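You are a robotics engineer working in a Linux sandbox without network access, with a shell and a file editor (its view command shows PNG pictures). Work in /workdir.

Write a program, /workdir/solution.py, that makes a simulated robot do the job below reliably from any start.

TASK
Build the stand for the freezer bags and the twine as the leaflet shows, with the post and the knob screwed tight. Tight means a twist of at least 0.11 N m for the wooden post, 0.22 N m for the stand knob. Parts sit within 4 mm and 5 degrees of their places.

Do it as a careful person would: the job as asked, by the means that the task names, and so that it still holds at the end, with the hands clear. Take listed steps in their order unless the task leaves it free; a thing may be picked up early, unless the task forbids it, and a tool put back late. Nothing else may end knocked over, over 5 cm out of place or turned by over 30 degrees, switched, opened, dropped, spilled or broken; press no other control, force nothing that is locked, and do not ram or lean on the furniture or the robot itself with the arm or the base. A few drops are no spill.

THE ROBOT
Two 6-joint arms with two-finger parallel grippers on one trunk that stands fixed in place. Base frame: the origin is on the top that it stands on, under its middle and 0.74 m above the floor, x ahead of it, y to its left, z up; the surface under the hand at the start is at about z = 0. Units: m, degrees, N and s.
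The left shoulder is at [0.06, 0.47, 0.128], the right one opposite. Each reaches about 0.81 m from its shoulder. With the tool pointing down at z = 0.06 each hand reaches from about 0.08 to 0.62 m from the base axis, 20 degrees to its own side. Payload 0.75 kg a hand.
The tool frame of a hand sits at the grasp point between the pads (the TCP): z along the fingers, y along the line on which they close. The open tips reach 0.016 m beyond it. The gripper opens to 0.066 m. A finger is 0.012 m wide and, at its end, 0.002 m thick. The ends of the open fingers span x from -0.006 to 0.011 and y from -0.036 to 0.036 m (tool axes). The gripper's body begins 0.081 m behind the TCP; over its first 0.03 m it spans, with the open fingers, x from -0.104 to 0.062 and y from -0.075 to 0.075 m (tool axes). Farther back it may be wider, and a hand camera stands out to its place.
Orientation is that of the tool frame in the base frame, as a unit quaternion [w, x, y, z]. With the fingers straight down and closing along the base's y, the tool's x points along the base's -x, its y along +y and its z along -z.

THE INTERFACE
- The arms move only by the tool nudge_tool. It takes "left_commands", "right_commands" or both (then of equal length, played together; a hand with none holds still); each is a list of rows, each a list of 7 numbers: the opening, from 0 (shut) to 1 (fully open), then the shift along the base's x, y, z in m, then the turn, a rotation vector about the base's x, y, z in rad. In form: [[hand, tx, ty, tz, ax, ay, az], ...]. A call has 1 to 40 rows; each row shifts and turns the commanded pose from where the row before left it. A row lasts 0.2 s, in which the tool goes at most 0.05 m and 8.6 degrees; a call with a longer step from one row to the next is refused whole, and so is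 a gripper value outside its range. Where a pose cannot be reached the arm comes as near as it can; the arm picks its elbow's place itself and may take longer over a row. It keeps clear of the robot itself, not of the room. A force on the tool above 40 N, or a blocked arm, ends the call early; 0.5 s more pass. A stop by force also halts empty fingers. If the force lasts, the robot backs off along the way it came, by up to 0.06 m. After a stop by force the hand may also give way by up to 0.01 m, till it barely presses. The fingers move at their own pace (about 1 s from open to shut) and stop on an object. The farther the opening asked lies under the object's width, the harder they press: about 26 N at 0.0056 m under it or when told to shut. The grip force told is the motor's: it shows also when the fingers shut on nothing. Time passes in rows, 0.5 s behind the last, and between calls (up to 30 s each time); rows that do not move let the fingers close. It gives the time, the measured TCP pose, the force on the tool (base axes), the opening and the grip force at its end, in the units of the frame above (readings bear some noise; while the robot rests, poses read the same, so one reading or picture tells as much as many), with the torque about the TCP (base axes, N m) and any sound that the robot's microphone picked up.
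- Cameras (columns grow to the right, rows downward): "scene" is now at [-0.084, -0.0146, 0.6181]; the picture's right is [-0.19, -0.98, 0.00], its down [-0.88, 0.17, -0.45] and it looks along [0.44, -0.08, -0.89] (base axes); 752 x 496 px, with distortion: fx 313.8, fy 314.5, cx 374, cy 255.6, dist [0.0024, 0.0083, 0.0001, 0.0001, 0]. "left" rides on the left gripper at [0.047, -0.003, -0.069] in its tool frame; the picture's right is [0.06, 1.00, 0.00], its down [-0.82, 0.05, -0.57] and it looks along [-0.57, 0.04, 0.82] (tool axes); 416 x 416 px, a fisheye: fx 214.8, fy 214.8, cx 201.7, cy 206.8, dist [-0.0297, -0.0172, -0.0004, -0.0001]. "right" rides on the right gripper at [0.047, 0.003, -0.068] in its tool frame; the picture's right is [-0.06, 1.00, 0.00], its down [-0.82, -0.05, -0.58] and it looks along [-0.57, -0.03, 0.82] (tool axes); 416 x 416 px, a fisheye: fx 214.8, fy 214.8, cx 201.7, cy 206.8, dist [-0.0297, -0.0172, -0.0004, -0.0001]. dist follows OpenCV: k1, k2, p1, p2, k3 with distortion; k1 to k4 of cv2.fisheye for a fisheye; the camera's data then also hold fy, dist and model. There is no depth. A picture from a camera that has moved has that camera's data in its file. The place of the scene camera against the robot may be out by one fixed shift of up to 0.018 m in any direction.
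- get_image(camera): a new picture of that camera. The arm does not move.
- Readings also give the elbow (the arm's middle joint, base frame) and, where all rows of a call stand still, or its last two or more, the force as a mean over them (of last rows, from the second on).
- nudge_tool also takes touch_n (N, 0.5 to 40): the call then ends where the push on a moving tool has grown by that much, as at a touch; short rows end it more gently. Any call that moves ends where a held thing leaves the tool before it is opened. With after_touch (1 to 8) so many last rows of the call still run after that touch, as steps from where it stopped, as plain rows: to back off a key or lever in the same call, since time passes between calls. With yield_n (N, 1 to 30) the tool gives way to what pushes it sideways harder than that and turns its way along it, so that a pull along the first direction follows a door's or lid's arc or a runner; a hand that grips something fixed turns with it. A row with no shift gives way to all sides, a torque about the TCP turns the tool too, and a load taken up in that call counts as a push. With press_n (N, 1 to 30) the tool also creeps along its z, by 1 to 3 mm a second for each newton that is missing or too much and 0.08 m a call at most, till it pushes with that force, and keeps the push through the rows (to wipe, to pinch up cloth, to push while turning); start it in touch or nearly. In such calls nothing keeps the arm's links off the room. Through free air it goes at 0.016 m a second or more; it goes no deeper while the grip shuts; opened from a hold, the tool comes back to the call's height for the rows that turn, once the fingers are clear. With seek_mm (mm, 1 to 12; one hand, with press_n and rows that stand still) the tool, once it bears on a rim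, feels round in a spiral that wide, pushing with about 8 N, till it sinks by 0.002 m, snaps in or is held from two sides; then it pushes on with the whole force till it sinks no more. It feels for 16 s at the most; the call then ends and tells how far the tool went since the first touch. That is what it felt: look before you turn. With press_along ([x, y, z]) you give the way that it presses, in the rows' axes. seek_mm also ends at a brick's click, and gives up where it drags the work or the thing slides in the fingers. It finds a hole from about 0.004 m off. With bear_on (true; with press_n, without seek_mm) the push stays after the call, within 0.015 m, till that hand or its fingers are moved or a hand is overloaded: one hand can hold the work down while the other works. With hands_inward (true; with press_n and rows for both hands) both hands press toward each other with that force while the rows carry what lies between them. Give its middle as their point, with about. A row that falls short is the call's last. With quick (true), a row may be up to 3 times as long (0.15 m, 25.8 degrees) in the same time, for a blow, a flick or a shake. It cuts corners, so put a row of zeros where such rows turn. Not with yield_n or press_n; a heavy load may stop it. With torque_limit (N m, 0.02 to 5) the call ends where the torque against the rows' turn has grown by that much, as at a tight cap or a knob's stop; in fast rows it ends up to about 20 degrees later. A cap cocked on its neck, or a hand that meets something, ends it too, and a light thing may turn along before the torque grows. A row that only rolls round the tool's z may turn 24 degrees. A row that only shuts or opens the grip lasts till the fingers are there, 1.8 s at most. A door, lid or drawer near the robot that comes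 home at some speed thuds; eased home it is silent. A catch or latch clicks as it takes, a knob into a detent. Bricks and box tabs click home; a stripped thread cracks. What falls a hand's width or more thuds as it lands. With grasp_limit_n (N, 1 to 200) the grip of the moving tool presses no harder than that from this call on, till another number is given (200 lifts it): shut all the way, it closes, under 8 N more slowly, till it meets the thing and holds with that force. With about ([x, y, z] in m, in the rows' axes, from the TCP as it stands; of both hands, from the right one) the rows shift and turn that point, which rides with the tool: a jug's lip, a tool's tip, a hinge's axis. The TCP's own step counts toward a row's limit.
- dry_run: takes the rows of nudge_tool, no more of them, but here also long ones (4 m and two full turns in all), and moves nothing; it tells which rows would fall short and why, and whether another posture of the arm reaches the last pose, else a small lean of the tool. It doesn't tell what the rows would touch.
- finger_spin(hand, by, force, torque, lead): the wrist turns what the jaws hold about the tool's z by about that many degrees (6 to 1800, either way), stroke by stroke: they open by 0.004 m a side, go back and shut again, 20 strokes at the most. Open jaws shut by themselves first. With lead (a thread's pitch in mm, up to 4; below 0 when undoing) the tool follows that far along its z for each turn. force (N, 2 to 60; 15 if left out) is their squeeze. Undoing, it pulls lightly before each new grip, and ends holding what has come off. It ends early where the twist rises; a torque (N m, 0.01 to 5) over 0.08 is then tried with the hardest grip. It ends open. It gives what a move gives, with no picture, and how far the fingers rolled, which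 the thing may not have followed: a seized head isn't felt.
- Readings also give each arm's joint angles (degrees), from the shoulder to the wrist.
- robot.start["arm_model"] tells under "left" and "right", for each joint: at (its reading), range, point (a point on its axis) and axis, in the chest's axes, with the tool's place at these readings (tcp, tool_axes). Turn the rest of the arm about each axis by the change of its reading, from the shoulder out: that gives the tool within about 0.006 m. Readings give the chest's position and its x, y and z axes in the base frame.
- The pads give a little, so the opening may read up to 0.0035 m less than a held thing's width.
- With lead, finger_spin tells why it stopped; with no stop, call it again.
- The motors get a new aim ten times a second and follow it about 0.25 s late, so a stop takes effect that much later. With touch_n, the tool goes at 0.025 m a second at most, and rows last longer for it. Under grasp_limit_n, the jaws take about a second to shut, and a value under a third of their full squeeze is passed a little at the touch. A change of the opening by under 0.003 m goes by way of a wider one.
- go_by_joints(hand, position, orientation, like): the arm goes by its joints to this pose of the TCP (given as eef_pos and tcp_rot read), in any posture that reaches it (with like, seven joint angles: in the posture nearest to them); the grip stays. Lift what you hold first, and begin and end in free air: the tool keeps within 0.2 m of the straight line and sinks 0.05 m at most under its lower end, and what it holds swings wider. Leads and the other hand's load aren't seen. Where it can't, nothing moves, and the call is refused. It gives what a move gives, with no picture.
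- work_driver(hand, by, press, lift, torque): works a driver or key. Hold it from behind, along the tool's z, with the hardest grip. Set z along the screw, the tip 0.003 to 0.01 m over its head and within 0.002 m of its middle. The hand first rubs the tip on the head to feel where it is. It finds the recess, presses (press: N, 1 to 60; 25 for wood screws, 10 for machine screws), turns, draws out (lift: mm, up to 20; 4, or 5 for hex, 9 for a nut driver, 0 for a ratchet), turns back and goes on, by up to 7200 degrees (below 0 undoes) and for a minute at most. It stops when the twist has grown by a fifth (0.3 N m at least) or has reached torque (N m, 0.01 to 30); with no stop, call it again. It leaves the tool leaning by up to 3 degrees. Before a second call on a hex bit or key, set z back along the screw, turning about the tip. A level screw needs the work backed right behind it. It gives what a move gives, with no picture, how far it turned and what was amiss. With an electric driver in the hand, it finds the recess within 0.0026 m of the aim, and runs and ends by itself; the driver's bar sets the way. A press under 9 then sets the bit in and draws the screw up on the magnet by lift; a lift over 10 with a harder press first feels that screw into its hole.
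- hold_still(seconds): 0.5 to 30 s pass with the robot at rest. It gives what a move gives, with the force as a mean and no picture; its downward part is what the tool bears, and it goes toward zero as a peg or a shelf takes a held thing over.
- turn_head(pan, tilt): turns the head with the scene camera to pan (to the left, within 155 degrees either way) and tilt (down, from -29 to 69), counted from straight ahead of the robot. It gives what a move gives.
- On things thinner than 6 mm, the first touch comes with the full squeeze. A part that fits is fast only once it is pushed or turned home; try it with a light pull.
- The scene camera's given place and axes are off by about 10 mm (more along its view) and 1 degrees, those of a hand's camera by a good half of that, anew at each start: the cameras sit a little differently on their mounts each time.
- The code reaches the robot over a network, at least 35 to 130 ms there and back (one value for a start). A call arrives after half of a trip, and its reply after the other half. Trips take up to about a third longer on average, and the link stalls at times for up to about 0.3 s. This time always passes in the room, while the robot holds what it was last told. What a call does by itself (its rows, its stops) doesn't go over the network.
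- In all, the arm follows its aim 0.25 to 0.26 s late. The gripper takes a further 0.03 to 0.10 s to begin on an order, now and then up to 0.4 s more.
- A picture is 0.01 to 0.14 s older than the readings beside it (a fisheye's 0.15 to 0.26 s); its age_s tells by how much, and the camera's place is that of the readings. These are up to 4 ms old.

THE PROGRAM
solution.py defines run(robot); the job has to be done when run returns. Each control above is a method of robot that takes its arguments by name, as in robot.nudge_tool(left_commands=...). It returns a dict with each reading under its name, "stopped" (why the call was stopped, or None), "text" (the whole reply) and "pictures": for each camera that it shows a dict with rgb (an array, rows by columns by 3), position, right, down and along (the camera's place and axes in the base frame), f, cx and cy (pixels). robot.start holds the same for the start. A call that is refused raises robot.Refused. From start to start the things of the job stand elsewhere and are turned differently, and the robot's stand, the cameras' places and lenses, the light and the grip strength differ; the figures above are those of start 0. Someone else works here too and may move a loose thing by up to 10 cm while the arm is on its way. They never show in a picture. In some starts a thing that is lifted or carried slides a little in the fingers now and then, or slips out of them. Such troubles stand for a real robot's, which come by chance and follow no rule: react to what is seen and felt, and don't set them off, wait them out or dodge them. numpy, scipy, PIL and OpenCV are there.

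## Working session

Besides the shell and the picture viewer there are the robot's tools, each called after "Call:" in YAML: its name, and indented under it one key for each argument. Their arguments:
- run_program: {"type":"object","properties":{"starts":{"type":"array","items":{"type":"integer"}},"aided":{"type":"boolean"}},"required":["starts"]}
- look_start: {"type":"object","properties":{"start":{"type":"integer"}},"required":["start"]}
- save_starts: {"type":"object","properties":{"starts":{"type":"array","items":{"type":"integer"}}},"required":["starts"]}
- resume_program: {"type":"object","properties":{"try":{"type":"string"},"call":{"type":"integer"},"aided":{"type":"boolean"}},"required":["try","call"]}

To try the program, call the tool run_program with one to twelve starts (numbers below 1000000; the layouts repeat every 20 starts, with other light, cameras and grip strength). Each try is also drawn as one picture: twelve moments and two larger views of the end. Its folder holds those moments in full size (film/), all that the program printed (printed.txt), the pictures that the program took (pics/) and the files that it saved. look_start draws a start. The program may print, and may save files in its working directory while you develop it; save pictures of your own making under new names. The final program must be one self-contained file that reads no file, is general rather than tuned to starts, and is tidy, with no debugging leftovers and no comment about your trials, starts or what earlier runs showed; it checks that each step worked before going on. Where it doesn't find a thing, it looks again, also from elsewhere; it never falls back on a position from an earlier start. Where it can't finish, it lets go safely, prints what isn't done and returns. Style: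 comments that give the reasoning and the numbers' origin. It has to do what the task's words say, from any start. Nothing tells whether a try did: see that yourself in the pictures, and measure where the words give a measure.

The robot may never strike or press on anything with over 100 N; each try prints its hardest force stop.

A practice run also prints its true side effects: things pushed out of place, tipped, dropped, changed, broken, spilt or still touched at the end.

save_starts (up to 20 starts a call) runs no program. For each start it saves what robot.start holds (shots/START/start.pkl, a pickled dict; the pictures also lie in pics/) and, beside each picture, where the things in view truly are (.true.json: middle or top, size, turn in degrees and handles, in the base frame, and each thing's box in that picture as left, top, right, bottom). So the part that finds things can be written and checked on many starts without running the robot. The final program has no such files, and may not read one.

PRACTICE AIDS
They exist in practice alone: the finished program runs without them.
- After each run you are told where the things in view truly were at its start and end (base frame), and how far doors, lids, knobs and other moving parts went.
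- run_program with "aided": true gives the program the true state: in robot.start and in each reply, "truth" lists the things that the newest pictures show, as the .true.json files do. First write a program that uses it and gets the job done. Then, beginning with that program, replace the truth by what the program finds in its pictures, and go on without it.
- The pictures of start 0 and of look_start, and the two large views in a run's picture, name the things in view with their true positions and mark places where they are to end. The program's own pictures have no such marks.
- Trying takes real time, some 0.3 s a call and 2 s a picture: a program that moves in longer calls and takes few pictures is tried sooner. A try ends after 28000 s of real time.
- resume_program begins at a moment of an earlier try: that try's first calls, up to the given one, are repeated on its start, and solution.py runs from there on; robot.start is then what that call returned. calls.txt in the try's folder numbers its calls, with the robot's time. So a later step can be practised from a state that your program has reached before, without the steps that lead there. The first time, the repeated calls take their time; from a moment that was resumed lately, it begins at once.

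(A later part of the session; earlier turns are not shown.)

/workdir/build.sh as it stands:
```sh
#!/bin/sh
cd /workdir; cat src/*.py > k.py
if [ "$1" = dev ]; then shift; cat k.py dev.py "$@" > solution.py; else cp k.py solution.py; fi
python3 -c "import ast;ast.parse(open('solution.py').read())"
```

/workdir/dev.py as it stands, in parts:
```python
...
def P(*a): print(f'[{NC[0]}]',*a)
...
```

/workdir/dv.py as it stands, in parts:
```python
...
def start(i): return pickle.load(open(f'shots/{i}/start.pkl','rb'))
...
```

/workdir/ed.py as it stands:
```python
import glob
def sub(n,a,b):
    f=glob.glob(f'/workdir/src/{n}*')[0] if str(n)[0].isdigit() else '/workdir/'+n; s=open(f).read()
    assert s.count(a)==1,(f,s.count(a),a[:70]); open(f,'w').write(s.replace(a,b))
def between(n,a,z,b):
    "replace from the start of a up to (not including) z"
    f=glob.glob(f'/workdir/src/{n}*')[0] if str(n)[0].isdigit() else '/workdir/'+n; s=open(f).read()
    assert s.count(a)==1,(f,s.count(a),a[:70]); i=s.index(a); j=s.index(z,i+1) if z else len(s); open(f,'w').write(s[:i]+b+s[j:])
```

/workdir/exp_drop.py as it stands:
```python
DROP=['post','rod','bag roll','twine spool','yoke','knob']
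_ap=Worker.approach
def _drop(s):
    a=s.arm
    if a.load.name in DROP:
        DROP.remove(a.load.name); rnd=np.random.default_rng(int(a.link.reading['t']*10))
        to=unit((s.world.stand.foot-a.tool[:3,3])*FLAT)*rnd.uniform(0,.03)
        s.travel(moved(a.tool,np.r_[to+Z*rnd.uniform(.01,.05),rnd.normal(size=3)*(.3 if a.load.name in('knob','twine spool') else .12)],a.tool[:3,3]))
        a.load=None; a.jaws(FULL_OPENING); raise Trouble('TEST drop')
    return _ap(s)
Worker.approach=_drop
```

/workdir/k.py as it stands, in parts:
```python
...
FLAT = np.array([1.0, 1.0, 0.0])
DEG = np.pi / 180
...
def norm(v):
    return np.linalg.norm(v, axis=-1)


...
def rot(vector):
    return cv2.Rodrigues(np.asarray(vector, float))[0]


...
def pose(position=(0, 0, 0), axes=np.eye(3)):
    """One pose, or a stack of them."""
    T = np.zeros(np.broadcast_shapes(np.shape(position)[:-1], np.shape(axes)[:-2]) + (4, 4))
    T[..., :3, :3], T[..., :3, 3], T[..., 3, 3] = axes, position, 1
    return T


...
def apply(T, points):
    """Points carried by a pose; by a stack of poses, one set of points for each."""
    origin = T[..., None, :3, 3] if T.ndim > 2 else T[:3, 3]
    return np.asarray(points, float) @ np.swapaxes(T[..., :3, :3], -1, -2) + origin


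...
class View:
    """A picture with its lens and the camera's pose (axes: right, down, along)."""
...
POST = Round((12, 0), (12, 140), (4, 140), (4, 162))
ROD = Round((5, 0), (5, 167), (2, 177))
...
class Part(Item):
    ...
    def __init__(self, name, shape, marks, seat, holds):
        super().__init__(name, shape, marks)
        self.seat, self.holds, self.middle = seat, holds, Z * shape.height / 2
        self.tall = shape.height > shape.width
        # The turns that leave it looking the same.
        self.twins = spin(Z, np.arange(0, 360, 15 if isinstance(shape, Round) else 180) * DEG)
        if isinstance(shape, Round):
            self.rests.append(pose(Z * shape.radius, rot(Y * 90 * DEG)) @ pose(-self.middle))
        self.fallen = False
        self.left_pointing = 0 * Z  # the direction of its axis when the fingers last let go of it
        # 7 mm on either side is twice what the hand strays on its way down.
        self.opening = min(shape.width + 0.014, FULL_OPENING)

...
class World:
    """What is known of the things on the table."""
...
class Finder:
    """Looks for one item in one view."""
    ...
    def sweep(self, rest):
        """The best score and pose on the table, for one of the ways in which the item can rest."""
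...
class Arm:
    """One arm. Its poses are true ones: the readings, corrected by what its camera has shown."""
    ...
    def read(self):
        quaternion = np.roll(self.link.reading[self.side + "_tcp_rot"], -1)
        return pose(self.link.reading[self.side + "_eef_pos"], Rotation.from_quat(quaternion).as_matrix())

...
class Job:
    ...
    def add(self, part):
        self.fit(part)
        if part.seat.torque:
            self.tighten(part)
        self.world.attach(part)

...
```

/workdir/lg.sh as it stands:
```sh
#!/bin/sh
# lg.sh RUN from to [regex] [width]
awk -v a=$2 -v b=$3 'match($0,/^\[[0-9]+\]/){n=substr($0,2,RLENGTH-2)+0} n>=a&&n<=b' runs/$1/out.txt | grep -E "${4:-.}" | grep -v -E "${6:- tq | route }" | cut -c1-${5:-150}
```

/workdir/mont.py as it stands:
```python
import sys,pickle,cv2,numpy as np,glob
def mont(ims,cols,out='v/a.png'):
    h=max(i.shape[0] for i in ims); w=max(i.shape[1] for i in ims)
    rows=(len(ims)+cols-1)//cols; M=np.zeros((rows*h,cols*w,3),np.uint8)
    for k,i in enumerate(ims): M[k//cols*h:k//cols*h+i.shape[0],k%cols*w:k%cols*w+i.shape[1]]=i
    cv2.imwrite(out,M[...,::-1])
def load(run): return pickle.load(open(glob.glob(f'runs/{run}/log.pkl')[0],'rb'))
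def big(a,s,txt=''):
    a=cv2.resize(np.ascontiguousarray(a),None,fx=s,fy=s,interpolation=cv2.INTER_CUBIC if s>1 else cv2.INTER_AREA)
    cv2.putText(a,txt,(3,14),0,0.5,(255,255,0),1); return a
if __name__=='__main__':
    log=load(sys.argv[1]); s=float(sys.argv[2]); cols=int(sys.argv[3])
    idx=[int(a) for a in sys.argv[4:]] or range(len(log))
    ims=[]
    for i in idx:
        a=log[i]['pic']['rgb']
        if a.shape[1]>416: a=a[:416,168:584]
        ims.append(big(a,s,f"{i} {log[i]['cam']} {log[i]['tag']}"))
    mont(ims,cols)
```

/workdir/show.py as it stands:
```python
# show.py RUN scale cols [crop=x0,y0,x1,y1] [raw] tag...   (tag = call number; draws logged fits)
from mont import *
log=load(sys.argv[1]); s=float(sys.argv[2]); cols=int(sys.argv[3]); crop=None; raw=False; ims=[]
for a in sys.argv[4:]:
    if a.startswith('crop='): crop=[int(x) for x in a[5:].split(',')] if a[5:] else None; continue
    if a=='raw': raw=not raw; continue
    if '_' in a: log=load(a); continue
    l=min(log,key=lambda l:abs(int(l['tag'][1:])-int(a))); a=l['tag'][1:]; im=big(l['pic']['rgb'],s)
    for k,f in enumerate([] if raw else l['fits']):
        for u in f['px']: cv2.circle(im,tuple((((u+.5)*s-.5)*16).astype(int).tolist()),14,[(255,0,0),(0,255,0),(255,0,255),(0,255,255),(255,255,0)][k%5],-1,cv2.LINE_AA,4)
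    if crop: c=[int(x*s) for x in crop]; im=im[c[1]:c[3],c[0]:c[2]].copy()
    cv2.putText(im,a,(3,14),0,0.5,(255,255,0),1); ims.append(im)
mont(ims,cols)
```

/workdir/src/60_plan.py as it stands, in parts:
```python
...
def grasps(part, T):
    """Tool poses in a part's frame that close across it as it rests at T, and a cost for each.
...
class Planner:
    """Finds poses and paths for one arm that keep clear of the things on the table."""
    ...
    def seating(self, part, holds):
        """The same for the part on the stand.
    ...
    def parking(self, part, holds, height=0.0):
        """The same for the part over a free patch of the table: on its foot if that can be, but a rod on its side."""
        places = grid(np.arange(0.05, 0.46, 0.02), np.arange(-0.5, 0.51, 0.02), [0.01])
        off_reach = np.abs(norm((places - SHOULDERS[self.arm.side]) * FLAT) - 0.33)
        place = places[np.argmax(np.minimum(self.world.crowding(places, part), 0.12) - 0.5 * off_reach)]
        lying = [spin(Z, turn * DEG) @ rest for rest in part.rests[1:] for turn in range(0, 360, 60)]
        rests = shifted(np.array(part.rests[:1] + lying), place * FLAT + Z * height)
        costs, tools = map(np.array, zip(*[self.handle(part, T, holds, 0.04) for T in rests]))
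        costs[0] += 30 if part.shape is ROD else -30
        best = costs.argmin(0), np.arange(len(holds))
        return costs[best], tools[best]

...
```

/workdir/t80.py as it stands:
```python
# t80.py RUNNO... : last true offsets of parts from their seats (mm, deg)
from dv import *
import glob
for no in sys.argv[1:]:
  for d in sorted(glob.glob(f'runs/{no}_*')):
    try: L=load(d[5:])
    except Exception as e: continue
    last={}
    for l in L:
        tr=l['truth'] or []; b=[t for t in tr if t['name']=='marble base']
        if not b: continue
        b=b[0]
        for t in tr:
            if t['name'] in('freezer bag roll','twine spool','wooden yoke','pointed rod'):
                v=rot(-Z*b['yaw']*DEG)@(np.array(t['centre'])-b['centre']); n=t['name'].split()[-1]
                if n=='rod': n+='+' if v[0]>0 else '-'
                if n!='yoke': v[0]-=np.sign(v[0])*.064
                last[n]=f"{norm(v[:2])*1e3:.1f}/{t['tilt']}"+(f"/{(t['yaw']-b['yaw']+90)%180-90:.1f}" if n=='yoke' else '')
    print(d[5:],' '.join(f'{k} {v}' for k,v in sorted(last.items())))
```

View /workdir/v/a.png

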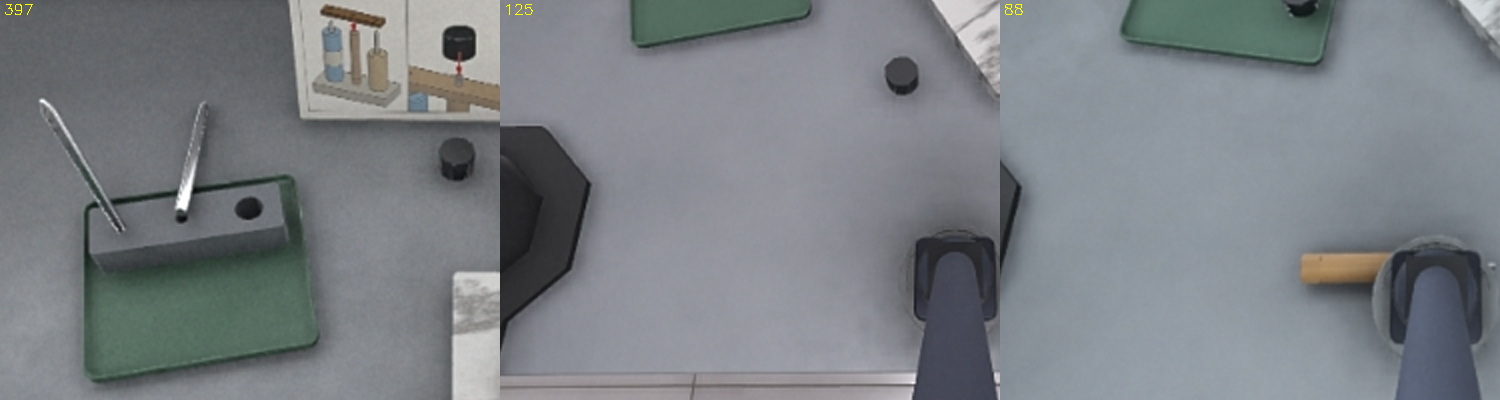

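```bash
cd /workdir && cat > t81.py <<'E'
# fallen rod/post finder test on logged scene pictures
from dv import *
import glob,time
N={'marble base':'stand','post tray':'post_tray','refill tray':'refill_tray','freezer bag roll':'roll','twine spool':'spool','wooden yoke':'yoke'}
def cases():
    for d in sorted(glob.glob('runs/0[345]*')):
        if 'TEST drop' not in open(d+'/out.txt').read() if glob.glob(d+'/out.txt') else True: continue
        L=load(d[5:]); firstv=None; seen=set()
        for l in L:
            if l['cam']!='scene' or abs(l['r']['head pan, tilt'][0])>2 or not l['fits']: continue
            firstv=firstv or View(l['pic'])
            for t in l['truth']:
                if t['name'] in('pointed rod','wooden post') and 30<t['tilt']<150 and tuple(np.round(t['centre'],2)) not in seen:
                    seen.add(tuple(np.round(t['centre'],2))); yield dict(run=d[5:],l=dict(l,r=None),t=t,first=firstv.rgb.astype(np.float16))
if __name__=='__main__':
    import os
    if not os.path.exists('fallen.pkl'): pickle.dump(list(cases()),open('fallen.pkl','wb'))
    for c in pickle.load(open('fallen.pkl','rb')):
        l,t=c['l'],c['t']; f=l['fits'][-1]; v=View(l['pic']); v.pose=f['view']; v.blind=f['blind'].astype(np.float32)
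        v.earlier=View(l['pic']); v.earlier.rgb=c['first'].astype(np.float32)
        w=World(); b=[x for x in l['truth'] if x['name']=='marble base'][0]; off=(f['pose'][:3,3]-b['centre'])*FLAT
        for x in l['truth']:
            if x['name'] in N and x['tilt']<5: getattr(w,N[x['name']]).pose=pose(np.r_[x['centre'][:2],x['foot_top_z'][0]]+off,rot(Z*x['yaw']*DEG))
        p=w.post if 'post' in t['name'] else w.rods[0]; F=Finder(v,p,w); out=[]
        for r in p.rests[1:]:
            t0=time.process_time(); s,T=F.sweep(r); out.append(f"{s:.2f}:{'-' if T is None else round(norm((apply(T,p.middle)-t['centre']-off)[:2])*1e3)}")
        print(c['run'],l['tag'],p.name,t['tilt'],t['centre'][2],*out)
E
python3 - <<'E'
from ed import *
sub(40,'''            self.rests.append(pose(Z * shape.radius, rot(Y * 90 * DEG)) @ pose(-self.middle))
''','''            self.rests.append(pose(Z * shape.radius, rot(Y * 90 * DEG)) @ pose(-self.middle))
        if shape in (POST, ROD):
            # Toppled from the rack, it may slope down from that.
            self.rests.append(pose(Z * (shape.radius + 0.01), rot(Y * 106 * DEG)) @ pose(-self.middle))
''')
sub(60,"for rest in part.rests[1:] for turn","for rest in part.rests[1:2] for turn")
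E
./build.sh dev; time python3 t81.py
```

```text
038_start40 c84 post 86 0.022 0.89:37 0.84:22
038_start40 c429 rod 86 0.015 0.94:4 0.87:9
038_start59 c84 post 96 0.018 0.65:2 0.81:9
038_start67 c353 rod 95 0.038 1.00:2 0.65:22
038_start67 c398 rod 95 0.038 0.89:6 0.67:10
038_start67 c460 rod 90 0.005 0.92:21 0.90:28
038_start68 c87 post 95 0.017 0.71:19 0.68:21
038_start68 c360 rod 86 0.015 0.91:5 0.97:11
044_start40 c338 rod 86 0.015 0.84:5 0.88:7
044_start40 c487 rod 85 0.012 0.88:3 0.82:1
044_start59 c304 rod 86 0.014 0.83:7 0.90:11
044_start59 c460 rod 103 0.023 0.85:51 0.84:47
044_start59 c520 rod 141 0.274 0.56:279 0.50:735
044_start59 c524 rod 141 0.275 0.48:342 0.50:733
044_start62 c315 rod 86 0.015 0.47:252 0.64:9
044_start62 c663 rod 90 0.005 0.55:449 0.55:407
044_start62 c834 rod 95 0.011 0.81:7 0.77:25
044_start62 c892 rod 90 0.005 0.55:450 0.54:408
044_start63 c312 rod 95 0.013 0.76:5 0.77:20
044_start63 c374 rod 118 0.264 0.43:373 0.45:373
044_start67 c322 rod 90 0.005 0.81:19 0.76:35
044_start67 c456 rod 90 0.005 0.91:14 0.89:20
044_start68 c317 rod 94 0.01 0.96:23 0.94:8
044_start68 c576 rod 90 0.005 0.94:15 1.02:24
051_start239 c351 rod 110 0.032 0.72:22 1.01:7
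051_start240 c99 post 90 0.012 0.87:21 0.77:16
051_start240 c397 rod 104 0.024 0.46:576 0.67:1
051_start241 c125 post 90 0.012 0.29:494 0.62:724
051_start243 c83 post 90 0.012 0.87:9 0.77:516
051_start243 c365 rod 95 0.012 0.84:5 0.80:14
051_start245 c88 post 90 0.012 0.33:596 0.72:465
051_start249 c126 post 90 0.012 0.97:11 0.80:7
051_start249 c402 rod 95 0.011 0.74:0 0.85:19
051_start249 c640 rod 90 0.005 0.44:472 0.52:475
real	1m23.590s
user	1m22.572s
sys	0m2.121s
```

```bash
cd /workdir && python3 - <<'E'
from ed import *
sub(40,"        if shape in (POST, ROD):\n","        if shape is ROD:\n")
E
./build.sh dev exp_drop.py; ./lg.sh 051_start249 398 640 'examine|Trying|plan|spot|load|inspect|glide False|SLIDE|foot' 130 | cut -c1-125| head -50
```

```text
[416]   FAILED examine 0.64:32/0.50:29
Trying again, since the rod is not where it was
[432]  examine rod axis [-0.93 -0.35 -0.13] 97 err(-7.5 2.8 8.6) tilt95 z-0.003 was err(-4.2 -3.1 4.0) tilt95 z-0.003
[432]  plan seating 16.1 left grasp (-0.0 -0.0 88.5) lean 60
[435]  spot rod 0.58:32 moved (-14.0 -9.4 -1.6) <-52.9 -20.7> err(-21.5 -6.7 6.9) tilt95 z-0.003
[447]  spot rod 0.55:31 moved (-1.0 3.3 -0.5) <-52.8 -21.0> err(-22.5 -3.4 6.5) tilt95 z-0.003
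[463]  load 0.58:32/0.55:31 w 0.0089 slid (18.2 -0.0 10.4) <0.0 -0.0 0.0> err(-2.6 4.7 8.2) tilt94 z0.058
[465]  SLIDE rod (-7.5 -0.2 0.6) tilt 89 4 w 0.0089 rows 15
[467]  load 0.58:32/0.55:31 w 0.0089 slid (0.9 -0.0 0.5) <0.0 -0.0 0.0> err(-16.1 -0.6 -7.5) tilt4 z0.07
[477]  load 0.55:31/0.92:151 w 0.0086 slid (0.0 -0.0 0.0) <0.0 -0.0 0.0> err(-15.6 0.5 -7.0) tilt4 z0.044
[477]  foot <0.0 -0.0 0.0> err(-16.2 0.1 -7.0) tilt4 z0.044
[488]   glide False 3/5/1.0 5/5/0.8 7/0/3.8 6/0/5.0 F 1.0
[490]  load 0.92:151/0.59:59 w 0.0089 slid (0.9 -0.0 0.5) <0.0 -0.0 0.0> err(-14.9 -0.6 -8.3) tilt3 z0.026
[503]  load 0.59:59/0.57:57 w 0.0089 slid (0.9 -0.0 0.5) <0.0 -0.0 0.0> err(-15.5 -0.3 -9.5) tilt2 z0.05
[503]  foot <0.0 -0.0 0.0> err(-15.1 -0.1 -9.5) tilt2 z0.05
[516]   glide False 3/6/0.3 6/2/1.5 5/0/2.3 F -0.3
[518]  load 0.57:57/0.55:55 w 0.0089 slid (1.7 -0.0 1.0) <0.0 -0.0 0.0> err(-14.4 0.2 -10.9) tilt1 z0.028
[528]  load 0.55:55/0.62:61 w 0.0089 slid (0.0 -0.0 0.0) <0.0 -0.0 0.0> err(-15.4 0.3 -11.3) tilt1 z0.052
[528]  foot <0.0 -0.0 0.0> err(-15.0 0.3 -11.4) tilt1 z0.052
[544]   glide False 3/5/0.6 5/7/1.2 6/3/0.8 4/0/1.3 4/0/3.1 F 0.0
[546]  load 0.62:61/0.54:53 w 0.0089 slid (0.9 -0.0 0.5) <0.0 -0.0 0.0> err(-14.4 -0.8 -13.1) tilt0 z0.026
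[557]  load 0.54:53/0.60:60 w 0.0089 slid (0.0 -0.0 0.0) <0.0 -0.0 0.0> err(-14.3 -0.7 -12.3) tilt1 z0.056
[557]  foot <0.0 -0.0 0.0> err(-14.3 -0.7 -12.5) tilt1 z0.056
[573]   glide False 3/5/2.2 5/7/2.7 6/5/2.1 4/0/2.3 F 0.8
[575]  load 0.60:60/0.55:55 w 0.0089 slid (0.9 -0.0 0.5) <0.0 -0.0 0.0> err(-13.9 0.3 -13.8) tilt1 z0.026
[588]  load 0.55:55/0.61:61 w 0.0089 slid (0.0 -0.0 0.0) <0.0 -0.0 0.0> err(-14.3 -0.6 -13.3) tilt2 z0.051
[588]  foot <0.0 -0.0 0.0> err(-14.4 -0.5 -13.4) tilt2 z0.051
[605]   glide False 3/3/0.6 3/2/1.1 5/6/1.3 4/0/1.1 3/-0/2.0 3/0/2.7 F 0.6
[607]  load 0.61:61/0.55:55 w 0.0089 slid (0.9 -0.0 0.5) <0.0 -0.0 0.0> err(-14.4 -0.9 -14.7) tilt2 z0.026
[622]  spot rod 0.22:7 moved (0.0 0.0 0.0) <0.0 0.0> err(197.9 238.4 89.5) tilt90 z-0.002
[622]  inspect rod False true(218.0 -225.7)
[627]  spot rod 0.32:18 moved (0.0 0.0 0.0) <0.0 0.0> err(197.4 238.3 89.5) tilt90 z-0.002
[627]  inspect rod False true(218.0 -225.7)
[631]  spot rod 0.42:24 moved (0.0 0.0 0.0) <0.0 0.0> err(197.3 238.7 89.5) tilt90 z-0.002
[631]  inspect rod False true(218.0 -225.7)
[635]  spot rod 0.25:15 moved (0.0 0.0 0.0) <0.0 0.0> err(197.0 238.7 89.5) tilt90 z-0.002
[635]  inspect rod False true(218.0 -225.7)
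Trying again, since the rod does not sit right
```

```bash
cd /workdir && python3 show.py 051_start249 0.9 4 435 raw 463 477 490
```

```text
(no output)
```

View /workdir/v/a.png

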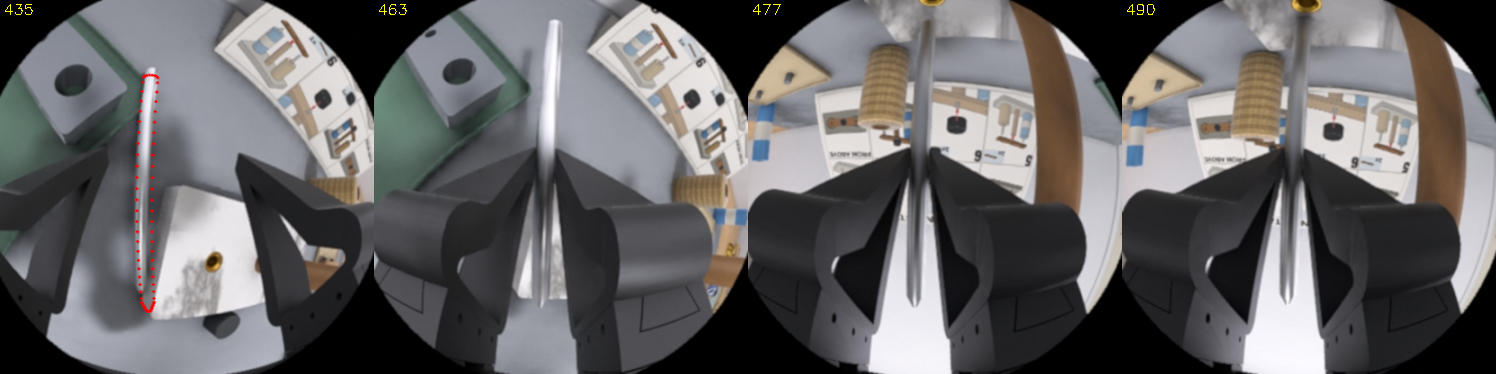

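```bash
cd /workdir && ./build.sh dev; python3 - <<'E'
import sys; sys.argv=['x']
from dv import *
class L: reading=start(0)
w=World(); a=Arm(L,'left'); w.stand.pose=pose([.21,0,0]); P=Planner(a,w)
for p in w.parts:
    h,_=grasps(p,pose()); print(p.name,P.seating(p,h)[0].round(0))
E
```

```text
post [ 5.  5.  6.  8. 10.  6.  6.  6.  8. 10.]
rod [ 5.  6.  6.  8. 10.  5.  5.  6.  8. 10.]
rod [12.  6.  6.  8. 10. 11.  5.  6.  8. 10.]
bag roll [inf  7.  6.  8. 10. inf  6.  7.  8. 10.]
twine spool [inf  5.  6.  8. 10.  6.  6.  7.  8. 10.]
yoke [ 4.  5.  6.  8. 11.  4.  6.  8.  4.  4.  6.  8. 11.  4.  5.  8.]
knob [ 5.  4.  5.  7. 10.  5.  6.  7.  5.  4.  5.  7.  9.  5.  6.  7.]
```

Call:
run_program:
  starts: [250,251,252,253,254,255,256,257,258,259,269]
  aided: true

```text
start 250: the program ran to its end; ended at 1201 s after 959 calls; force stops 0; side effects: none; picture: runs/052_start250/film.png
truly, at the start (base frame, m): marble base middle [0.164, 0.023, 0.02], turned 80.0 degrees; pointed rod middle [0.392, 0.382, 0.093], turned -85.0 degrees; pointed rod middle [0.397, 0.328, 0.093], turned -85.0 degrees; freezer bag roll middle [0.178, -0.16, 0.065], turned -168.0 degrees; twine spool middle [0.282, -0.438, 0.05], turned -81.0 degrees; wooden yoke middle [0.255, -0.245, 0.021], turned -90.0 degrees; wooden post middle [0.402, 0.268, 0.085], turned 95.0 degrees; stand knob middle [0.201, 0.293, 0.012], turned -87.0 degrees; post tray middle [0.357, 0.32, 0.017], turned -85.0 degrees; bag stand leaflet middle [0.548, -0.029, 0.133], turned -99.0 degrees; refill tray middle [0.305, -0.245, 0.01], turned -90.0 degrees
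truly, at the end (base frame, m): marble base middle [0.163, 0.023, 0.02], turned 80.0 degrees; pointed rod middle [0.175, 0.086, 0.095], turned -140.0 degrees; pointed rod middle [0.152, -0.04, 0.095], turned -110.0 degrees; freezer bag roll middle [0.174, 0.086, 0.091], turned -161.0 degrees; twine spool middle [0.151, -0.041, 0.076], turned -11.0 degrees; wooden yoke middle [0.164, 0.023, 0.171], turned -101.0 degrees; wooden post middle [0.163, 0.023, 0.107], turned 70.0 degrees; stand knob middle [0.163, 0.023, 0.188], turned -129.0 degrees; post tray middle [0.357, 0.32, 0.017], turned -85.0 degrees; refill tray middle [0.305, -0.245, 0.01], turned -90.0 degrees; blue dish cloth middle [0.24, -0.698, 0.019], its own corners [[0.335, -0.759, 0.004], [0.288, -0.666, 0.002], [0.203, -0.607, 0.001], [0.199, -0.808, 0.002]], 26% lying open
[516] Trying again, since the twine spool is not where it was
[636] Trying again, since the right arm stopped: stopped in row 2 (right hand): the held thing left the tool; the commanded pose is now the measured one
[959] The stand is built.

start 251: the program ran to its end; ended at 1063 s after 910 calls; force stops 0; side effects: none; picture: runs/052_start251/film.png
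truly, at the start (base frame, m): marble base middle [0.206, 0.061, 0.02], turned 133.0 degrees; pointed rod middle [0.378, 0.384, 0.093], turned -105.0 degrees; pointed rod middle [0.364, 0.332, 0.093], turned -105.0 degrees; freezer bag roll middle [0.445, -0.245, 0.065], turned -134.0 degrees; twine spool middle [0.156, -0.176, 0.05], turned 127.0 degrees; wooden yoke middle [0.255, -0.245, 0.021], turned -90.0 degrees; wooden post middle [0.349, 0.274, 0.085], turned 75.0 degrees; stand knob middle [0.427, 0.038, 0.012], turned 53.0 degrees; refill tray middle [0.305, -0.245, 0.01], turned -90.0 degrees; blue dish cloth middle [0.24, -0.698, 0.019], its own corners [[0.335, -0.759, 0.004], [0.288, -0.667, 0.002], [0.203, -0.607, 0.001], [0.198, -0.808, 0.002]], 26% lying open; post tray middle [0.324, 0.338, 0.017], turned -105.0 degrees
truly, at the end (base frame, m): marble base middle [0.206, 0.061, 0.02], turned 132.0 degrees; pointed rod middle [0.164, 0.109, 0.095], turned -168.0 degrees; pointed rod middle [0.249, 0.013, 0.095], turned -109.0 degrees; freezer bag roll middle [0.249, 0.013, 0.091], turned -94.0 degrees; twine spool middle [0.164, 0.108, 0.076], turned 126.0 degrees; wooden yoke middle [0.207, 0.06, 0.171], turned 131.0 degrees; wooden post middle [0.206, 0.061, 0.107], turned 56.0 degrees; stand knob middle [0.206, 0.061, 0.188], turned 17.0 degrees; post tray middle [0.324, 0.338, 0.017], turned -105.0 degrees; refill tray middle [0.305, -0.245, 0.01], turned -90.0 degrees; blue dish cloth middle [0.24, -0.698, 0.019], its own corners [[0.335, -0.759, 0.004], [0.288, -0.667, 0.002], [0.203, -0.607, 0.001], [0.198, -0.808, 0.002]], 26% lying open
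[910] The stand is built.

start 252: the program ran to its end; ended at 1090 s after 889 calls; force stops 0; side effects: none; picture: runs/052_start252/film.png
truly, at the start (base frame, m): marble base middle [0.221, 0.044, 0.02], turned 15.0 degrees; pointed rod middle [0.396, 0.3, 0.093], turned -126.0 degrees; pointed rod middle [0.363, 0.257, 0.093], turned -126.0 degrees; freezer bag roll middle [0.392, 0.072, 0.065], turned 23.0 degrees; twine spool middle [0.381, -0.158, 0.05], turned -38.0 degrees; wooden yoke middle [0.273, -0.338, 0.021], turned -72.0 degrees; wooden post middle [0.328, 0.208, 0.085], turned 54.0 degrees; stand knob middle [0.253, 0.259, 0.016], turned 157.0 degrees; post tray middle [0.329, 0.277, 0.017], turned -126.0 degrees; bag stand leaflet middle [0.594, 0.059, 0.133], turned -89.0 degrees; refill tray middle [0.32, -0.323, 0.01], turned -72.0 degrees
truly, at the end (base frame, m): marble base middle [0.221, 0.044, 0.02], turned 14.0 degrees; pointed rod middle [0.282, 0.06, 0.095], turned -127.0 degrees; pointed rod middle [0.159, 0.028, 0.095], turned 128.0 degrees; freezer bag roll middle [0.283, 0.06, 0.091], turned -38.0 degrees; twine spool middle [0.156, 0.026, 0.076], turned -24.0 degrees; wooden yoke middle [0.221, 0.044, 0.171], turned 14.0 degrees; wooden post middle [0.221, 0.044, 0.107], turned 82.0 degrees; stand knob middle [0.221, 0.044, 0.188], turned 110.0 degrees; refill tray middle [0.32, -0.323, 0.01], turned -72.0 degrees; post tray middle [0.329, 0.277, 0.017], turned -126.0 degrees; blue dish cloth middle [0.24, -0.748, 0.019], its own corners [[0.335, -0.809, 0.004], [0.288, -0.717, 0.002], [0.203, -0.657, 0.001], [0.198, -0.858, 0.002]], 26% lying open
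[889] The stand is built.

start 253: the program ran to its end; ended at 1084 s after 923 calls; force stops 0; side effects: none; picture: runs/052_start253/film.png
truly, at the start (base frame, m): marble base middle [0.261, 0.011, 0.02], turned 53.0 degrees; pointed rod middle [0.297, 0.312, 0.093], turned -92.0 degrees; pointed rod middle [0.295, 0.258, 0.093], turned -92.0 degrees; freezer bag roll middle [0.366, -0.157, 0.065], turned -16.0 degrees; twine spool middle [0.377, -0.271, 0.05], turned 98.0 degrees; wooden yoke middle [0.205, -0.295, 0.021], turned -90.0 degrees; wooden post middle [0.292, 0.198, 0.085], turned 88.0 degrees; stand knob middle [0.391, 0.274, 0.012], turned 101.0 degrees; post tray middle [0.254, 0.256, 0.017], turned -92.0 degrees; bag stand leaflet middle [0.519, 0.009, 0.133], turned -93.0 degrees; refill tray middle [0.255, -0.295, 0.01], turned -90.0 degrees
truly, at the end (base frame, m): marble base middle [0.253, 0.014, 0.02], turned 48.0 degrees; pointed rod middle [0.296, 0.061, 0.095], turned -148.0 degrees; pointed rod middle [0.21, -0.034, 0.095], turned -163.0 degrees; freezer bag roll middle [0.296, 0.061, 0.091], turned -74.0 degrees; twine spool middle [0.211, -0.033, 0.076], turned 130.0 degrees; wooden yoke middle [0.253, 0.014, 0.171], turned 47.0 degrees; wooden post middle [0.253, 0.014, 0.107], turned -14.0 degrees; stand knob middle [0.253, 0.014, 0.188], turned 130.0 degrees; refill tray middle [0.255, -0.295, 0.01], turned -90.0 degrees; post tray middle [0.254, 0.256, 0.017], turned -92.0 degrees; blue dish cloth middle [0.19, -0.748, 0.019], its own corners [[0.285, -0.809, 0.004], [0.238, -0.717, 0.002], [0.153, -0.657, 0.001], [0.148, -0.858, 0.002]], 26% lying open
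[923] The stand is built.

start 254: the program ran to its end; ended at 1110 s after 925 calls; force stops 0; side effects: none; picture: runs/052_start254/film.png
truly, at the start (base frame, m): marble base middle [0.199, 0.061, 0.02], turned -29.0 degrees; pointed rod middle [0.337, 0.421, 0.093], turned -68.0 degrees; pointed rod middle [0.357, 0.372, 0.093], turned -68.0 degrees; freezer bag roll middle [0.167, -0.324, 0.065], turned -155.0 degrees; twine spool middle [0.377, -0.017, 0.05], turned 12.0 degrees; wooden yoke middle [0.295, -0.192, 0.021], turned -94.0 degrees; wooden post middle [0.38, 0.316, 0.085], turned 112.0 degrees; stand knob middle [0.401, 0.07, 0.012], turned -69.0 degrees; blue dish cloth middle [0.24, -0.698, 0.019], its own corners [[0.335, -0.759, 0.004], [0.288, -0.667, 0.002], [0.203, -0.607, 0.001], [0.198, -0.808, 0.002]], 26% lying open; refill tray middle [0.344, -0.195, 0.01], turned -94.0 degrees; post tray middle [0.322, 0.353, 0.017], turned -68.0 degrees
truly, at the end (base frame, m): marble base middle [0.199, 0.061, 0.02], turned -29.0 degrees; pointed rod middle [0.144, 0.092, 0.095], turned -141.0 degrees; pointed rod middle [0.255, 0.029, 0.095], turned -81.0 degrees; freezer bag roll middle [0.255, 0.029, 0.091], turned 115.0 degrees; twine spool middle [0.144, 0.092, 0.076], turned 17.0 degrees; wooden yoke middle [0.199, 0.06, 0.171], turned -29.0 degrees; wooden post middle [0.199, 0.061, 0.107], turned 79.0 degrees; stand knob middle [0.199, 0.061, 0.188], turned -115.0 degrees; post tray middle [0.322, 0.353, 0.017], turned -68.0 degrees; refill tray middle [0.344, -0.195, 0.01], turned -94.0 degrees; blue dish cloth middle [0.24, -0.698, 0.019], its own corners [[0.335, -0.759, 0.004], [0.288, -0.667,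 0.002], [0.203, -0.607, 0.001], [0.198, -0.808, 0.002]], 26% lying open
[521] Trying again, since the twine spool is not where it was
[925] The stand is built.

start 255: the program ran to its end; ended at 1057 s after 888 calls; force stops 0; side effects: none; picture: runs/052_start255/film.png
truly, at the start (base frame, m): marble base middle [0.269, -0.069, 0.02], turned -133.0 degrees; pointed rod middle [0.294, 0.251, 0.093], turned -92.0 degrees; pointed rod middle [0.292, 0.197, 0.093], turned -92.0 degrees; freezer bag roll middle [0.092, -0.297, 0.065], turned -113.0 degrees; twine spool middle [0.393, -0.398, 0.05], turned 96.0 degrees; wooden yoke middle [0.205, -0.345, 0.021], turned -90.0 degrees; wooden post middle [0.291, 0.137, 0.085], turned 88.0 degrees; stand knob middle [0.385, 0.193, 0.012], turned 96.0 degrees; bag stand leaflet middle [0.526, -0.046, 0.133], turned -90.0 degrees; post tray middle [0.252, 0.194, 0.017], turned -92.0 degrees; refill tray middle [0.255, -0.345, 0.01], turned -90.0 degrees
truly, at the end (base frame, m): marble base middle [0.269, -0.07, 0.02], turned -133.0 degrees; pointed rod middle [0.313, -0.024, 0.095], turned -110.0 degrees; pointed rod middle [0.225, -0.117, 0.095], turned -163.0 degrees; freezer bag roll middle [0.313, -0.025, 0.091], turned -5.0 degrees; twine spool middle [0.226, -0.116, 0.076], turned 143.0 degrees; wooden yoke middle [0.269, -0.07, 0.171], turned -134.0 degrees; wooden post middle [0.269, -0.07, 0.107], turned 0.0 degrees; stand knob middle [0.269, -0.07, 0.188], turned 113.0 degrees; refill tray middle [0.255, -0.345, 0.01], turned -90.0 degrees; post tray middle [0.252, 0.194, 0.017], turned -92.0 degrees
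[888] The stand is built.

start 256: the program ran to its end; ended at 1226 s after 984 calls; force stops 0; side effects: none; picture: runs/052_start256/film.png
truly, at the start (base frame, m): marble base middle [0.231, -0.021, 0.02], turned -144.0 degrees; pointed rod middle [0.323, 0.29, 0.093], turned -86.0 degrees; pointed rod middle [0.327, 0.236, 0.093], turned -86.0 degrees; freezer bag roll middle [0.282, -0.203, 0.07], turned -103.0 degrees; twine spool middle [0.373, -0.226, 0.05], turned -39.0 degrees; wooden yoke middle [0.205, -0.289, 0.021], turned -84.0 degrees; wooden post middle [0.332, 0.177, 0.085], turned 94.0 degrees; stand knob middle [0.327, 0.398, 0.012], turned -45.0 degrees; bag stand leaflet middle [0.532, -0.108, 0.133], turned -92.0 degrees; post tray middle [0.288, 0.229, 0.017], turned -86.0 degrees; refill tray middle [0.255, -0.284, 0.01], turned -84.0 degrees
truly, at the end (base frame, m): marble base middle [0.235, -0.024, 0.02], turned -147.0 degrees; pointed rod middle [0.288, 0.011, 0.095], turned -128.0 degrees; pointed rod middle [0.181, -0.059, 0.095], turned -157.0 degrees; freezer bag roll middle [0.181, -0.061, 0.091], turned -71.0 degrees; twine spool middle [0.29, 0.01, 0.076], turned 165.0 degrees; wooden yoke middle [0.234, -0.025, 0.171], turned -147.0 degrees; wooden post middle [0.235, -0.024, 0.107], turned -38.0 degrees; stand knob middle [0.235, -0.024, 0.188], turned 91.0 degrees; refill tray middle [0.24, -0.289, 0.01], turned -89.0 degrees; post tray middle [0.288, 0.229, 0.017], turned -86.0 degrees; blue dish cloth middle [0.19, -0.748, 0.019], its own corners [[0.285, -0.809, 0.004], [0.238, -0.717, 0.002], [0.153, -0.657, 0.001], [0.148, -0.858, 0.002]], 26% lying open; bag stand leaflet middle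 [0.532, -0.108, 0.133], turned -92.0 degrees
[528] Trying again, since the bag roll does not sit right
[634] Trying again, since the twine spool does not sit right
[984] The stand is built.

start 257: the program ran to its end; ended at 1061 s after 916 calls; force stops 0; side effects: none; picture: runs/052_start257/film.png
truly, at the start (base frame, m): marble base middle [0.286, 0.041, 0.02], turned 27.0 degrees; pointed rod middle [0.35, 0.365, 0.093], turned -85.0 degrees; pointed rod middle [0.354, 0.311, 0.093], turned -85.0 degrees; freezer bag roll middle [0.376, -0.376, 0.065], turned 72.0 degrees; twine spool middle [0.16, -0.127, 0.05], turned 14.0 degrees; wooden yoke middle [0.273, -0.207, 0.021], turned -87.0 degrees; wooden post middle [0.36, 0.251, 0.085], turned 95.0 degrees; stand knob middle [0.178, 0.22, 0.012], turned 106.0 degrees; refill tray middle [0.323, -0.204, 0.01], turned -87.0 degrees; post tray middle [0.315, 0.303, 0.017], turned -85.0 degrees; bag stand leaflet middle [0.566, 0.102, 0.133], turned -97.0 degrees
truly, at the end (base frame, m): marble base middle [0.286, 0.041, 0.02], turned 27.0 degrees; pointed rod middle [0.343, 0.07, 0.095], turned -135.0 degrees; pointed rod middle [0.228, 0.012, 0.095], turned -134.0 degrees; freezer bag roll middle [0.227, 0.012, 0.091], turned 130.0 degrees; twine spool middle [0.344, 0.071, 0.076], turned -3.0 degrees; wooden yoke middle [0.286, 0.041, 0.171], turned 26.0 degrees; wooden post middle [0.286, 0.041, 0.107], turned 91.0 degrees; stand knob middle [0.286, 0.041, 0.188], turned 30.0 degrees; post tray middle [0.315, 0.303, 0.017], turned -85.0 degrees; refill tray middle [0.323, -0.204, 0.01], turned -87.0 degrees; blue dish cloth middle [0.24, -0.698, 0.019], its own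 corners [[0.335, -0.759, 0.004], [0.288, -0.667, 0.002], [0.203, -0.607, 0.001], [0.198, -0.808, 0.002]], 26% lying open
[916] The stand is built.

start 258: the program ran to its end; ended at 1105 s after 946 calls; force stops 0; side effects: none; picture: runs/052_start258/film.png
truly, at the start (base frame, m): marble base middle [0.322, -0.071, 0.02], turned -80.0 degrees; pointed rod middle [0.377, 0.263, 0.093], turned -80.0 degrees; pointed rod middle [0.386, 0.21, 0.093], turned -80.0 degrees; freezer bag roll middle [0.433, -0.408, 0.065], turned 82.0 degrees; twine spool middle [0.152, -0.13, 0.05], turned 137.0 degrees; wooden yoke middle [0.266, -0.361, 0.021], turned -96.0 degrees; wooden post middle [0.396, 0.151, 0.085], turned 100.0 degrees; stand knob middle [0.153, -0.018, 0.012], turned -176.0 degrees; post tray middle [0.348, 0.2, 0.017], turned -80.0 degrees; bag stand leaflet middle [0.584, -0.164, 0.133], turned -86.0 degrees; refill tray middle [0.316, -0.366, 0.01], turned -96.0 degrees
truly, at the end (base frame, m): marble base middle [0.267, -0.037, 0.02], turned -72.0 degrees; pointed rod middle [0.247, 0.024, 0.095], turned -124.0 degrees; pointed rod middle [0.287, -0.098, 0.095], turned -153.0 degrees; freezer bag roll middle [0.286, -0.099, 0.091], turned 130.0 degrees; twine spool middle [0.246, 0.025, 0.076], turned 157.0 degrees; wooden yoke middle [0.266, -0.038, 0.171], turned -72.0 degrees; wooden post middle [0.267, -0.037, 0.107], turned 30.0 degrees; stand knob middle [0.267, -0.037, 0.188], turned 82.0 degrees; refill tray middle [0.316, -0.366, 0.01], turned -96.0 degrees; post tray middle [0.348, 0.2, 0.017], turned -80.0 degrees; bag stand leaflet middle [0.584, -0.164, 0.133], turned -86.0 degrees
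[946] The stand is built.

start 259: the program ran to its end; ended at 1177 s after 942 calls; force stops 0; side effects: none; picture: runs/052_start259/film.png
truly, at the start (base frame, m): marble base middle [0.218, -0.001, 0.02], turned -159.0 degrees; pointed rod middle [0.302, 0.285, 0.093], turned -77.0 degrees; pointed rod middle [0.314, 0.232, 0.093], turned -77.0 degrees; freezer bag roll middle [0.276, -0.155, 0.065], turned 59.0 degrees; twine spool middle [0.127, -0.189, 0.05], turned -3.0 degrees; wooden yoke middle [0.211, -0.307, 0.021], turned -93.0 degrees; wooden post middle [0.328, 0.174, 0.085], turned 103.0 degrees; stand knob middle [0.284, 0.394, 0.012], turned 89.0 degrees; post tray middle [0.276, 0.219, 0.017], turned -77.0 degrees; bag stand leaflet middle [0.505, -0.02, 0.133], turned -91.0 degrees; refill tray middle [0.261, -0.31, 0.01], turned -93.0 degrees
truly, at the end (base frame, m): marble base middle [0.218, -0.002, 0.02], turned -160.0 degrees; pointed rod middle [0.279, 0.019, 0.095], turned -119.0 degrees; pointed rod middle [0.158, -0.024, 0.095], turned -103.0 degrees; freezer bag roll middle [0.158, -0.024, 0.091], turned 64.0 degrees; twine spool middle [0.279, 0.02, 0.076], turned -13.0 degrees; wooden yoke middle [0.219, -0.003, 0.171], turned -161.0 degrees; wooden post middle [0.218, -0.002, 0.107], turned 77.0 degrees; stand knob middle [0.218, -0.002, 0.188], turned -31.0 degrees; refill tray middle [0.261, -0.31, 0.01], turned -93.0 degrees; post tray middle [0.276, 0.219, 0.017], turned -77.0 degrees; blue dish cloth middle [0.19, -0.748, 0.019], its own corners [[0.285, -0.809, 0.004], [0.238, -0.717, 0.002], [0.153, -0.657, 0.001], [0.148, -0.858, 0.002]], 26% lying open
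[942] The stand is built.

start 269: the program ran to its end; ended at 1162 s after 964 calls; force stops 0; side effects: none; picture: runs/052_start269/film.png
truly, at the start (base frame, m): marble base middle [0.291, -0.061, 0.02], turned -93.0 degrees; pointed rod middle [0.398, 0.277, 0.093], turned -116.0 degrees; pointed rod middle [0.374, 0.229, 0.093], turned -116.0 degrees; freezer bag roll middle [0.437, -0.485, 0.065], turned 118.0 degrees; twine spool middle [0.392, -0.161, 0.05], turned 4.0 degrees; wooden yoke middle [0.271, -0.366, 0.021], turned -90.0 degrees; wooden post middle [0.348, 0.175, 0.085], turned 64.0 degrees; stand knob middle [0.196, -0.024, 0.012], turned -81.0 degrees; post tray middle [0.337, 0.243, 0.017], turned -116.0 degrees; bag stand leaflet middle [0.567, -0.132, 0.133], turned -94.0 degrees; refill tray middle [0.321, -0.366, 0.01], turned -90.0 degrees
truly, at the end (base frame, m): marble base middle [0.288, -0.039, 0.02], turned -91.0 degrees; pointed rod middle [0.29, 0.025, 0.095], turned -147.0 degrees; pointed rod middle [0.287, -0.103, 0.095], turned -158.0 degrees; freezer bag roll middle [0.286, -0.103, 0.091], turned 177.0 degrees; twine spool middle [0.289, 0.025, 0.076], turned -118.0 degrees; wooden yoke middle [0.288, -0.039, 0.171], turned -91.0 degrees; wooden post middle [0.288, -0.039, 0.107], turned -29.0 degrees; stand knob middle [0.288, -0.039, 0.188], turned -132.0 degrees; refill tray middle [0.321, -0.366, 0.01], turned -90.0 degrees; post tray middle [0.337, 0.243, 0.017], turned -116.0 degrees; bag stand leaflet middle [0.567, -0.132, 0.133], turned -94.0 degrees
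[964] The stand is built.
```

```bash
cd /workdir; python3 t80.py 052 | cut -d' ' -f1,6-; awk '/== add twine/,/== add yoke/' runs/052_start252/out.txt | grep -E "load|sight|inspect|plan|glide|spot" | cut -c1-150; grep -B3 -A7 "does not sit" runs/052_start256/out.txt | grep -E "sight [lr]|spot|inspect"| cut -c1-150
```

```text
052_start250 roll 0.1/0 spool 1.3/0 yoke 1.0/0/-1.0
052_start251 roll 0.5/0 spool 1.0/0 yoke 1.4/0/-1.0
052_start252 roll 0.5/0 spool 3.8/0 yoke 0.0/0/0.0
052_start253 roll 0.6/0 spool 1.0/0 yoke 0.0/0/-1.0
052_start254 roll 1.0/0 spool 1.0/0 yoke 1.0/0/0.0
052_start255 roll 1.8/0 spool 1.0/0 yoke 0.0/0/-1.0
052_start256 roll 2.2/0 spool 1.6/0 yoke 1.4/0/0.0
052_start257 roll 2.0/0 spool 1.4/0 yoke 0.0/0/-1.0
052_start258 roll 1.4/0 spool 1.7/0 yoke 1.4/0/0.0
052_start259 roll 0.2/0 spool 0.9/0 yoke 1.4/0/-1.0
052_start269 roll 0.9/0 spool 0.1/0 yoke 0.0/0/0.0
[506]  sight head True 0.90:145 moved (-0.1 -0.1) err(1.2 1.8 0.0) tilt0 z0.0 trim (-0.1 -0.1 -0.2) <0.0 -0.0 0.0>
[506]  plan seating 11.1 right grasp (-0.0 -0.0 82.0) lean 17
[509]  spot twine spool 0.86:73 moved (5.8 -0.3 0.8) <-0.3 -0.5> err(3.9 4.5 0.8) tilt0 z0.0
[520]  spot twine spool 0.93:80 moved (-0.3 -0.4 0.6) <-0.4 -0.5> err(3.6 4.1 1.4) tilt0 z0.0
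[532]   glide True 3/1/1.7 3/2/1.6 3/3/1.1 3/3/1.2 4/4/1.1 6/7/0.6 10/9/0.9 11/11/0.5 F -4.3
[534]  load 0.92:65/0.90:64 w 0.0508 slid (0.1 -0.1 -1.9) <0.3 0.3 -0.1> err(2.4 4.5 1.9) tilt0 z0.041
[538]  load 0.91:65/0.93:66 w 0.0508 slid (-0.0 0.1 -0.1) <0.0 -0.1 -0.0> err(0.1 1.4 -0.6) tilt0 z0.199
[538]  sight right True 0.88:128 moved (0.3 -0.1) err(1.5 1.7 0.0) tilt0 z0.0 trim (-0.6 -0.2 -0.2) <-0.2 -0.1 0.0>
[543]  load 0.90:64/0.89:63 w 0.0508 slid (-0.1 0.1 0.1) <-0.1 0.0 0.0> err(1.8 3.1 -0.2) tilt1 z0.198
[543]  sight right True 0.93:111 moved (-0.6 0.2) err(0.9 1.9 0.0) tilt0 z0.0 trim (-0.1 -0.4 -0.0) <-0.2 -0.1 0.1>
[546]   glide True 3/4/0.9 4/6/1.2 3/3/0.5 F 2.9
[561]   glide True 12/12/0.5 12/10/0.5 12/14/0.5 12/14/0.2 12/13/0.9 12/13/0.9 12/13/0.0 10/12/0.1 4/5/0.3 3/3/0.4 F 1.2
[563]  load 0.80:57/0.79:56 w 0.0508 slid (0.1 -0.2 0.4) <-0.2 -0.3 0.1> err(3.0 1.6 0.0) tilt0 z0.036
[563]  sight right True 0.85:57 moved (0.0 -0.1) err(1.0 1.7 0.0) tilt0 z0.0 trim (-0.0 0.7 -0.2) <-0.1 0.0 -0.2>
[565]   glide True 3/4/1.3 2/3/1.8 F -0.4
[584]  sight right True 0.96:91 moved (0.2 0.1) err(1.2 1.9 0.0) tilt0 z0.0 trim (0.1 0.4 -0.3) <-0.1 0.0 0.0>
[584]  spot twine spool 0.90:70 moved (-2.5 -1.4 0.2) <-0.2 0.0> err(1.6 2.7 0.2) tilt0 z0.026
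[584]  inspect twine spool (-2.8 -0.7 0.2) true(3.4 -1.7)
[528]  sight right True 0.97:66 moved (0.2 0.1) err(-0.1 1.1 0.0) tilt0 z0.0 trim (0.1 0.1 -0.1) <0.1 0.1 0.0>
[528]  spot bag roll 0.97:97 moved (-0.2 -3.2 1.1) <0.0 -0.3> err(-0.8 0.3 1.1) tilt0 z0.026
[528]  inspect bag roll (-2.0 -2.5 1.1) true(1.0 2.1)
[535]  inspect bag roll False true(1.0 2.1)
[538]  sight right True 0.90:202 moved (0.2 -0.5) err(0.0 0.5 0.0) tilt0 z0.0 trim (-0.2 0.2 0.4) <-0.0 -0.1 -0.1>
[538]  spot bag roll 0.92:94 moved (0.3 -1.1 -0.8) <-0.1 -0.2> err(-0.2 1.7 -0.8) tilt0 z0.026
[634]  sight right True 0.73:64 moved (0.0 0.1) err(-0.1 0.7 0.0) tilt0 z0.0 trim (0.2 -0.0 -0.1) <0.1 -0.0 -0.1>
[634]  spot twine spool 0.97:72 moved (3.2 -2.2 1.2) <0.1 0.0> err(0.4 -0.5 1.2) tilt0 z0.026
[634]  inspect twine spool (1.3 -3.6 1.2) true(1.7 2.1)
[640]  inspect twine spool False true(1.7 2.1)
[643]  sight left True 0.90:139 moved (0.4 0.3) err(0.4 1.0 0.0) tilt0 z0.0 trim (-0.3 -0.1 0.3) <-0.2 0.0 -0.0>
```

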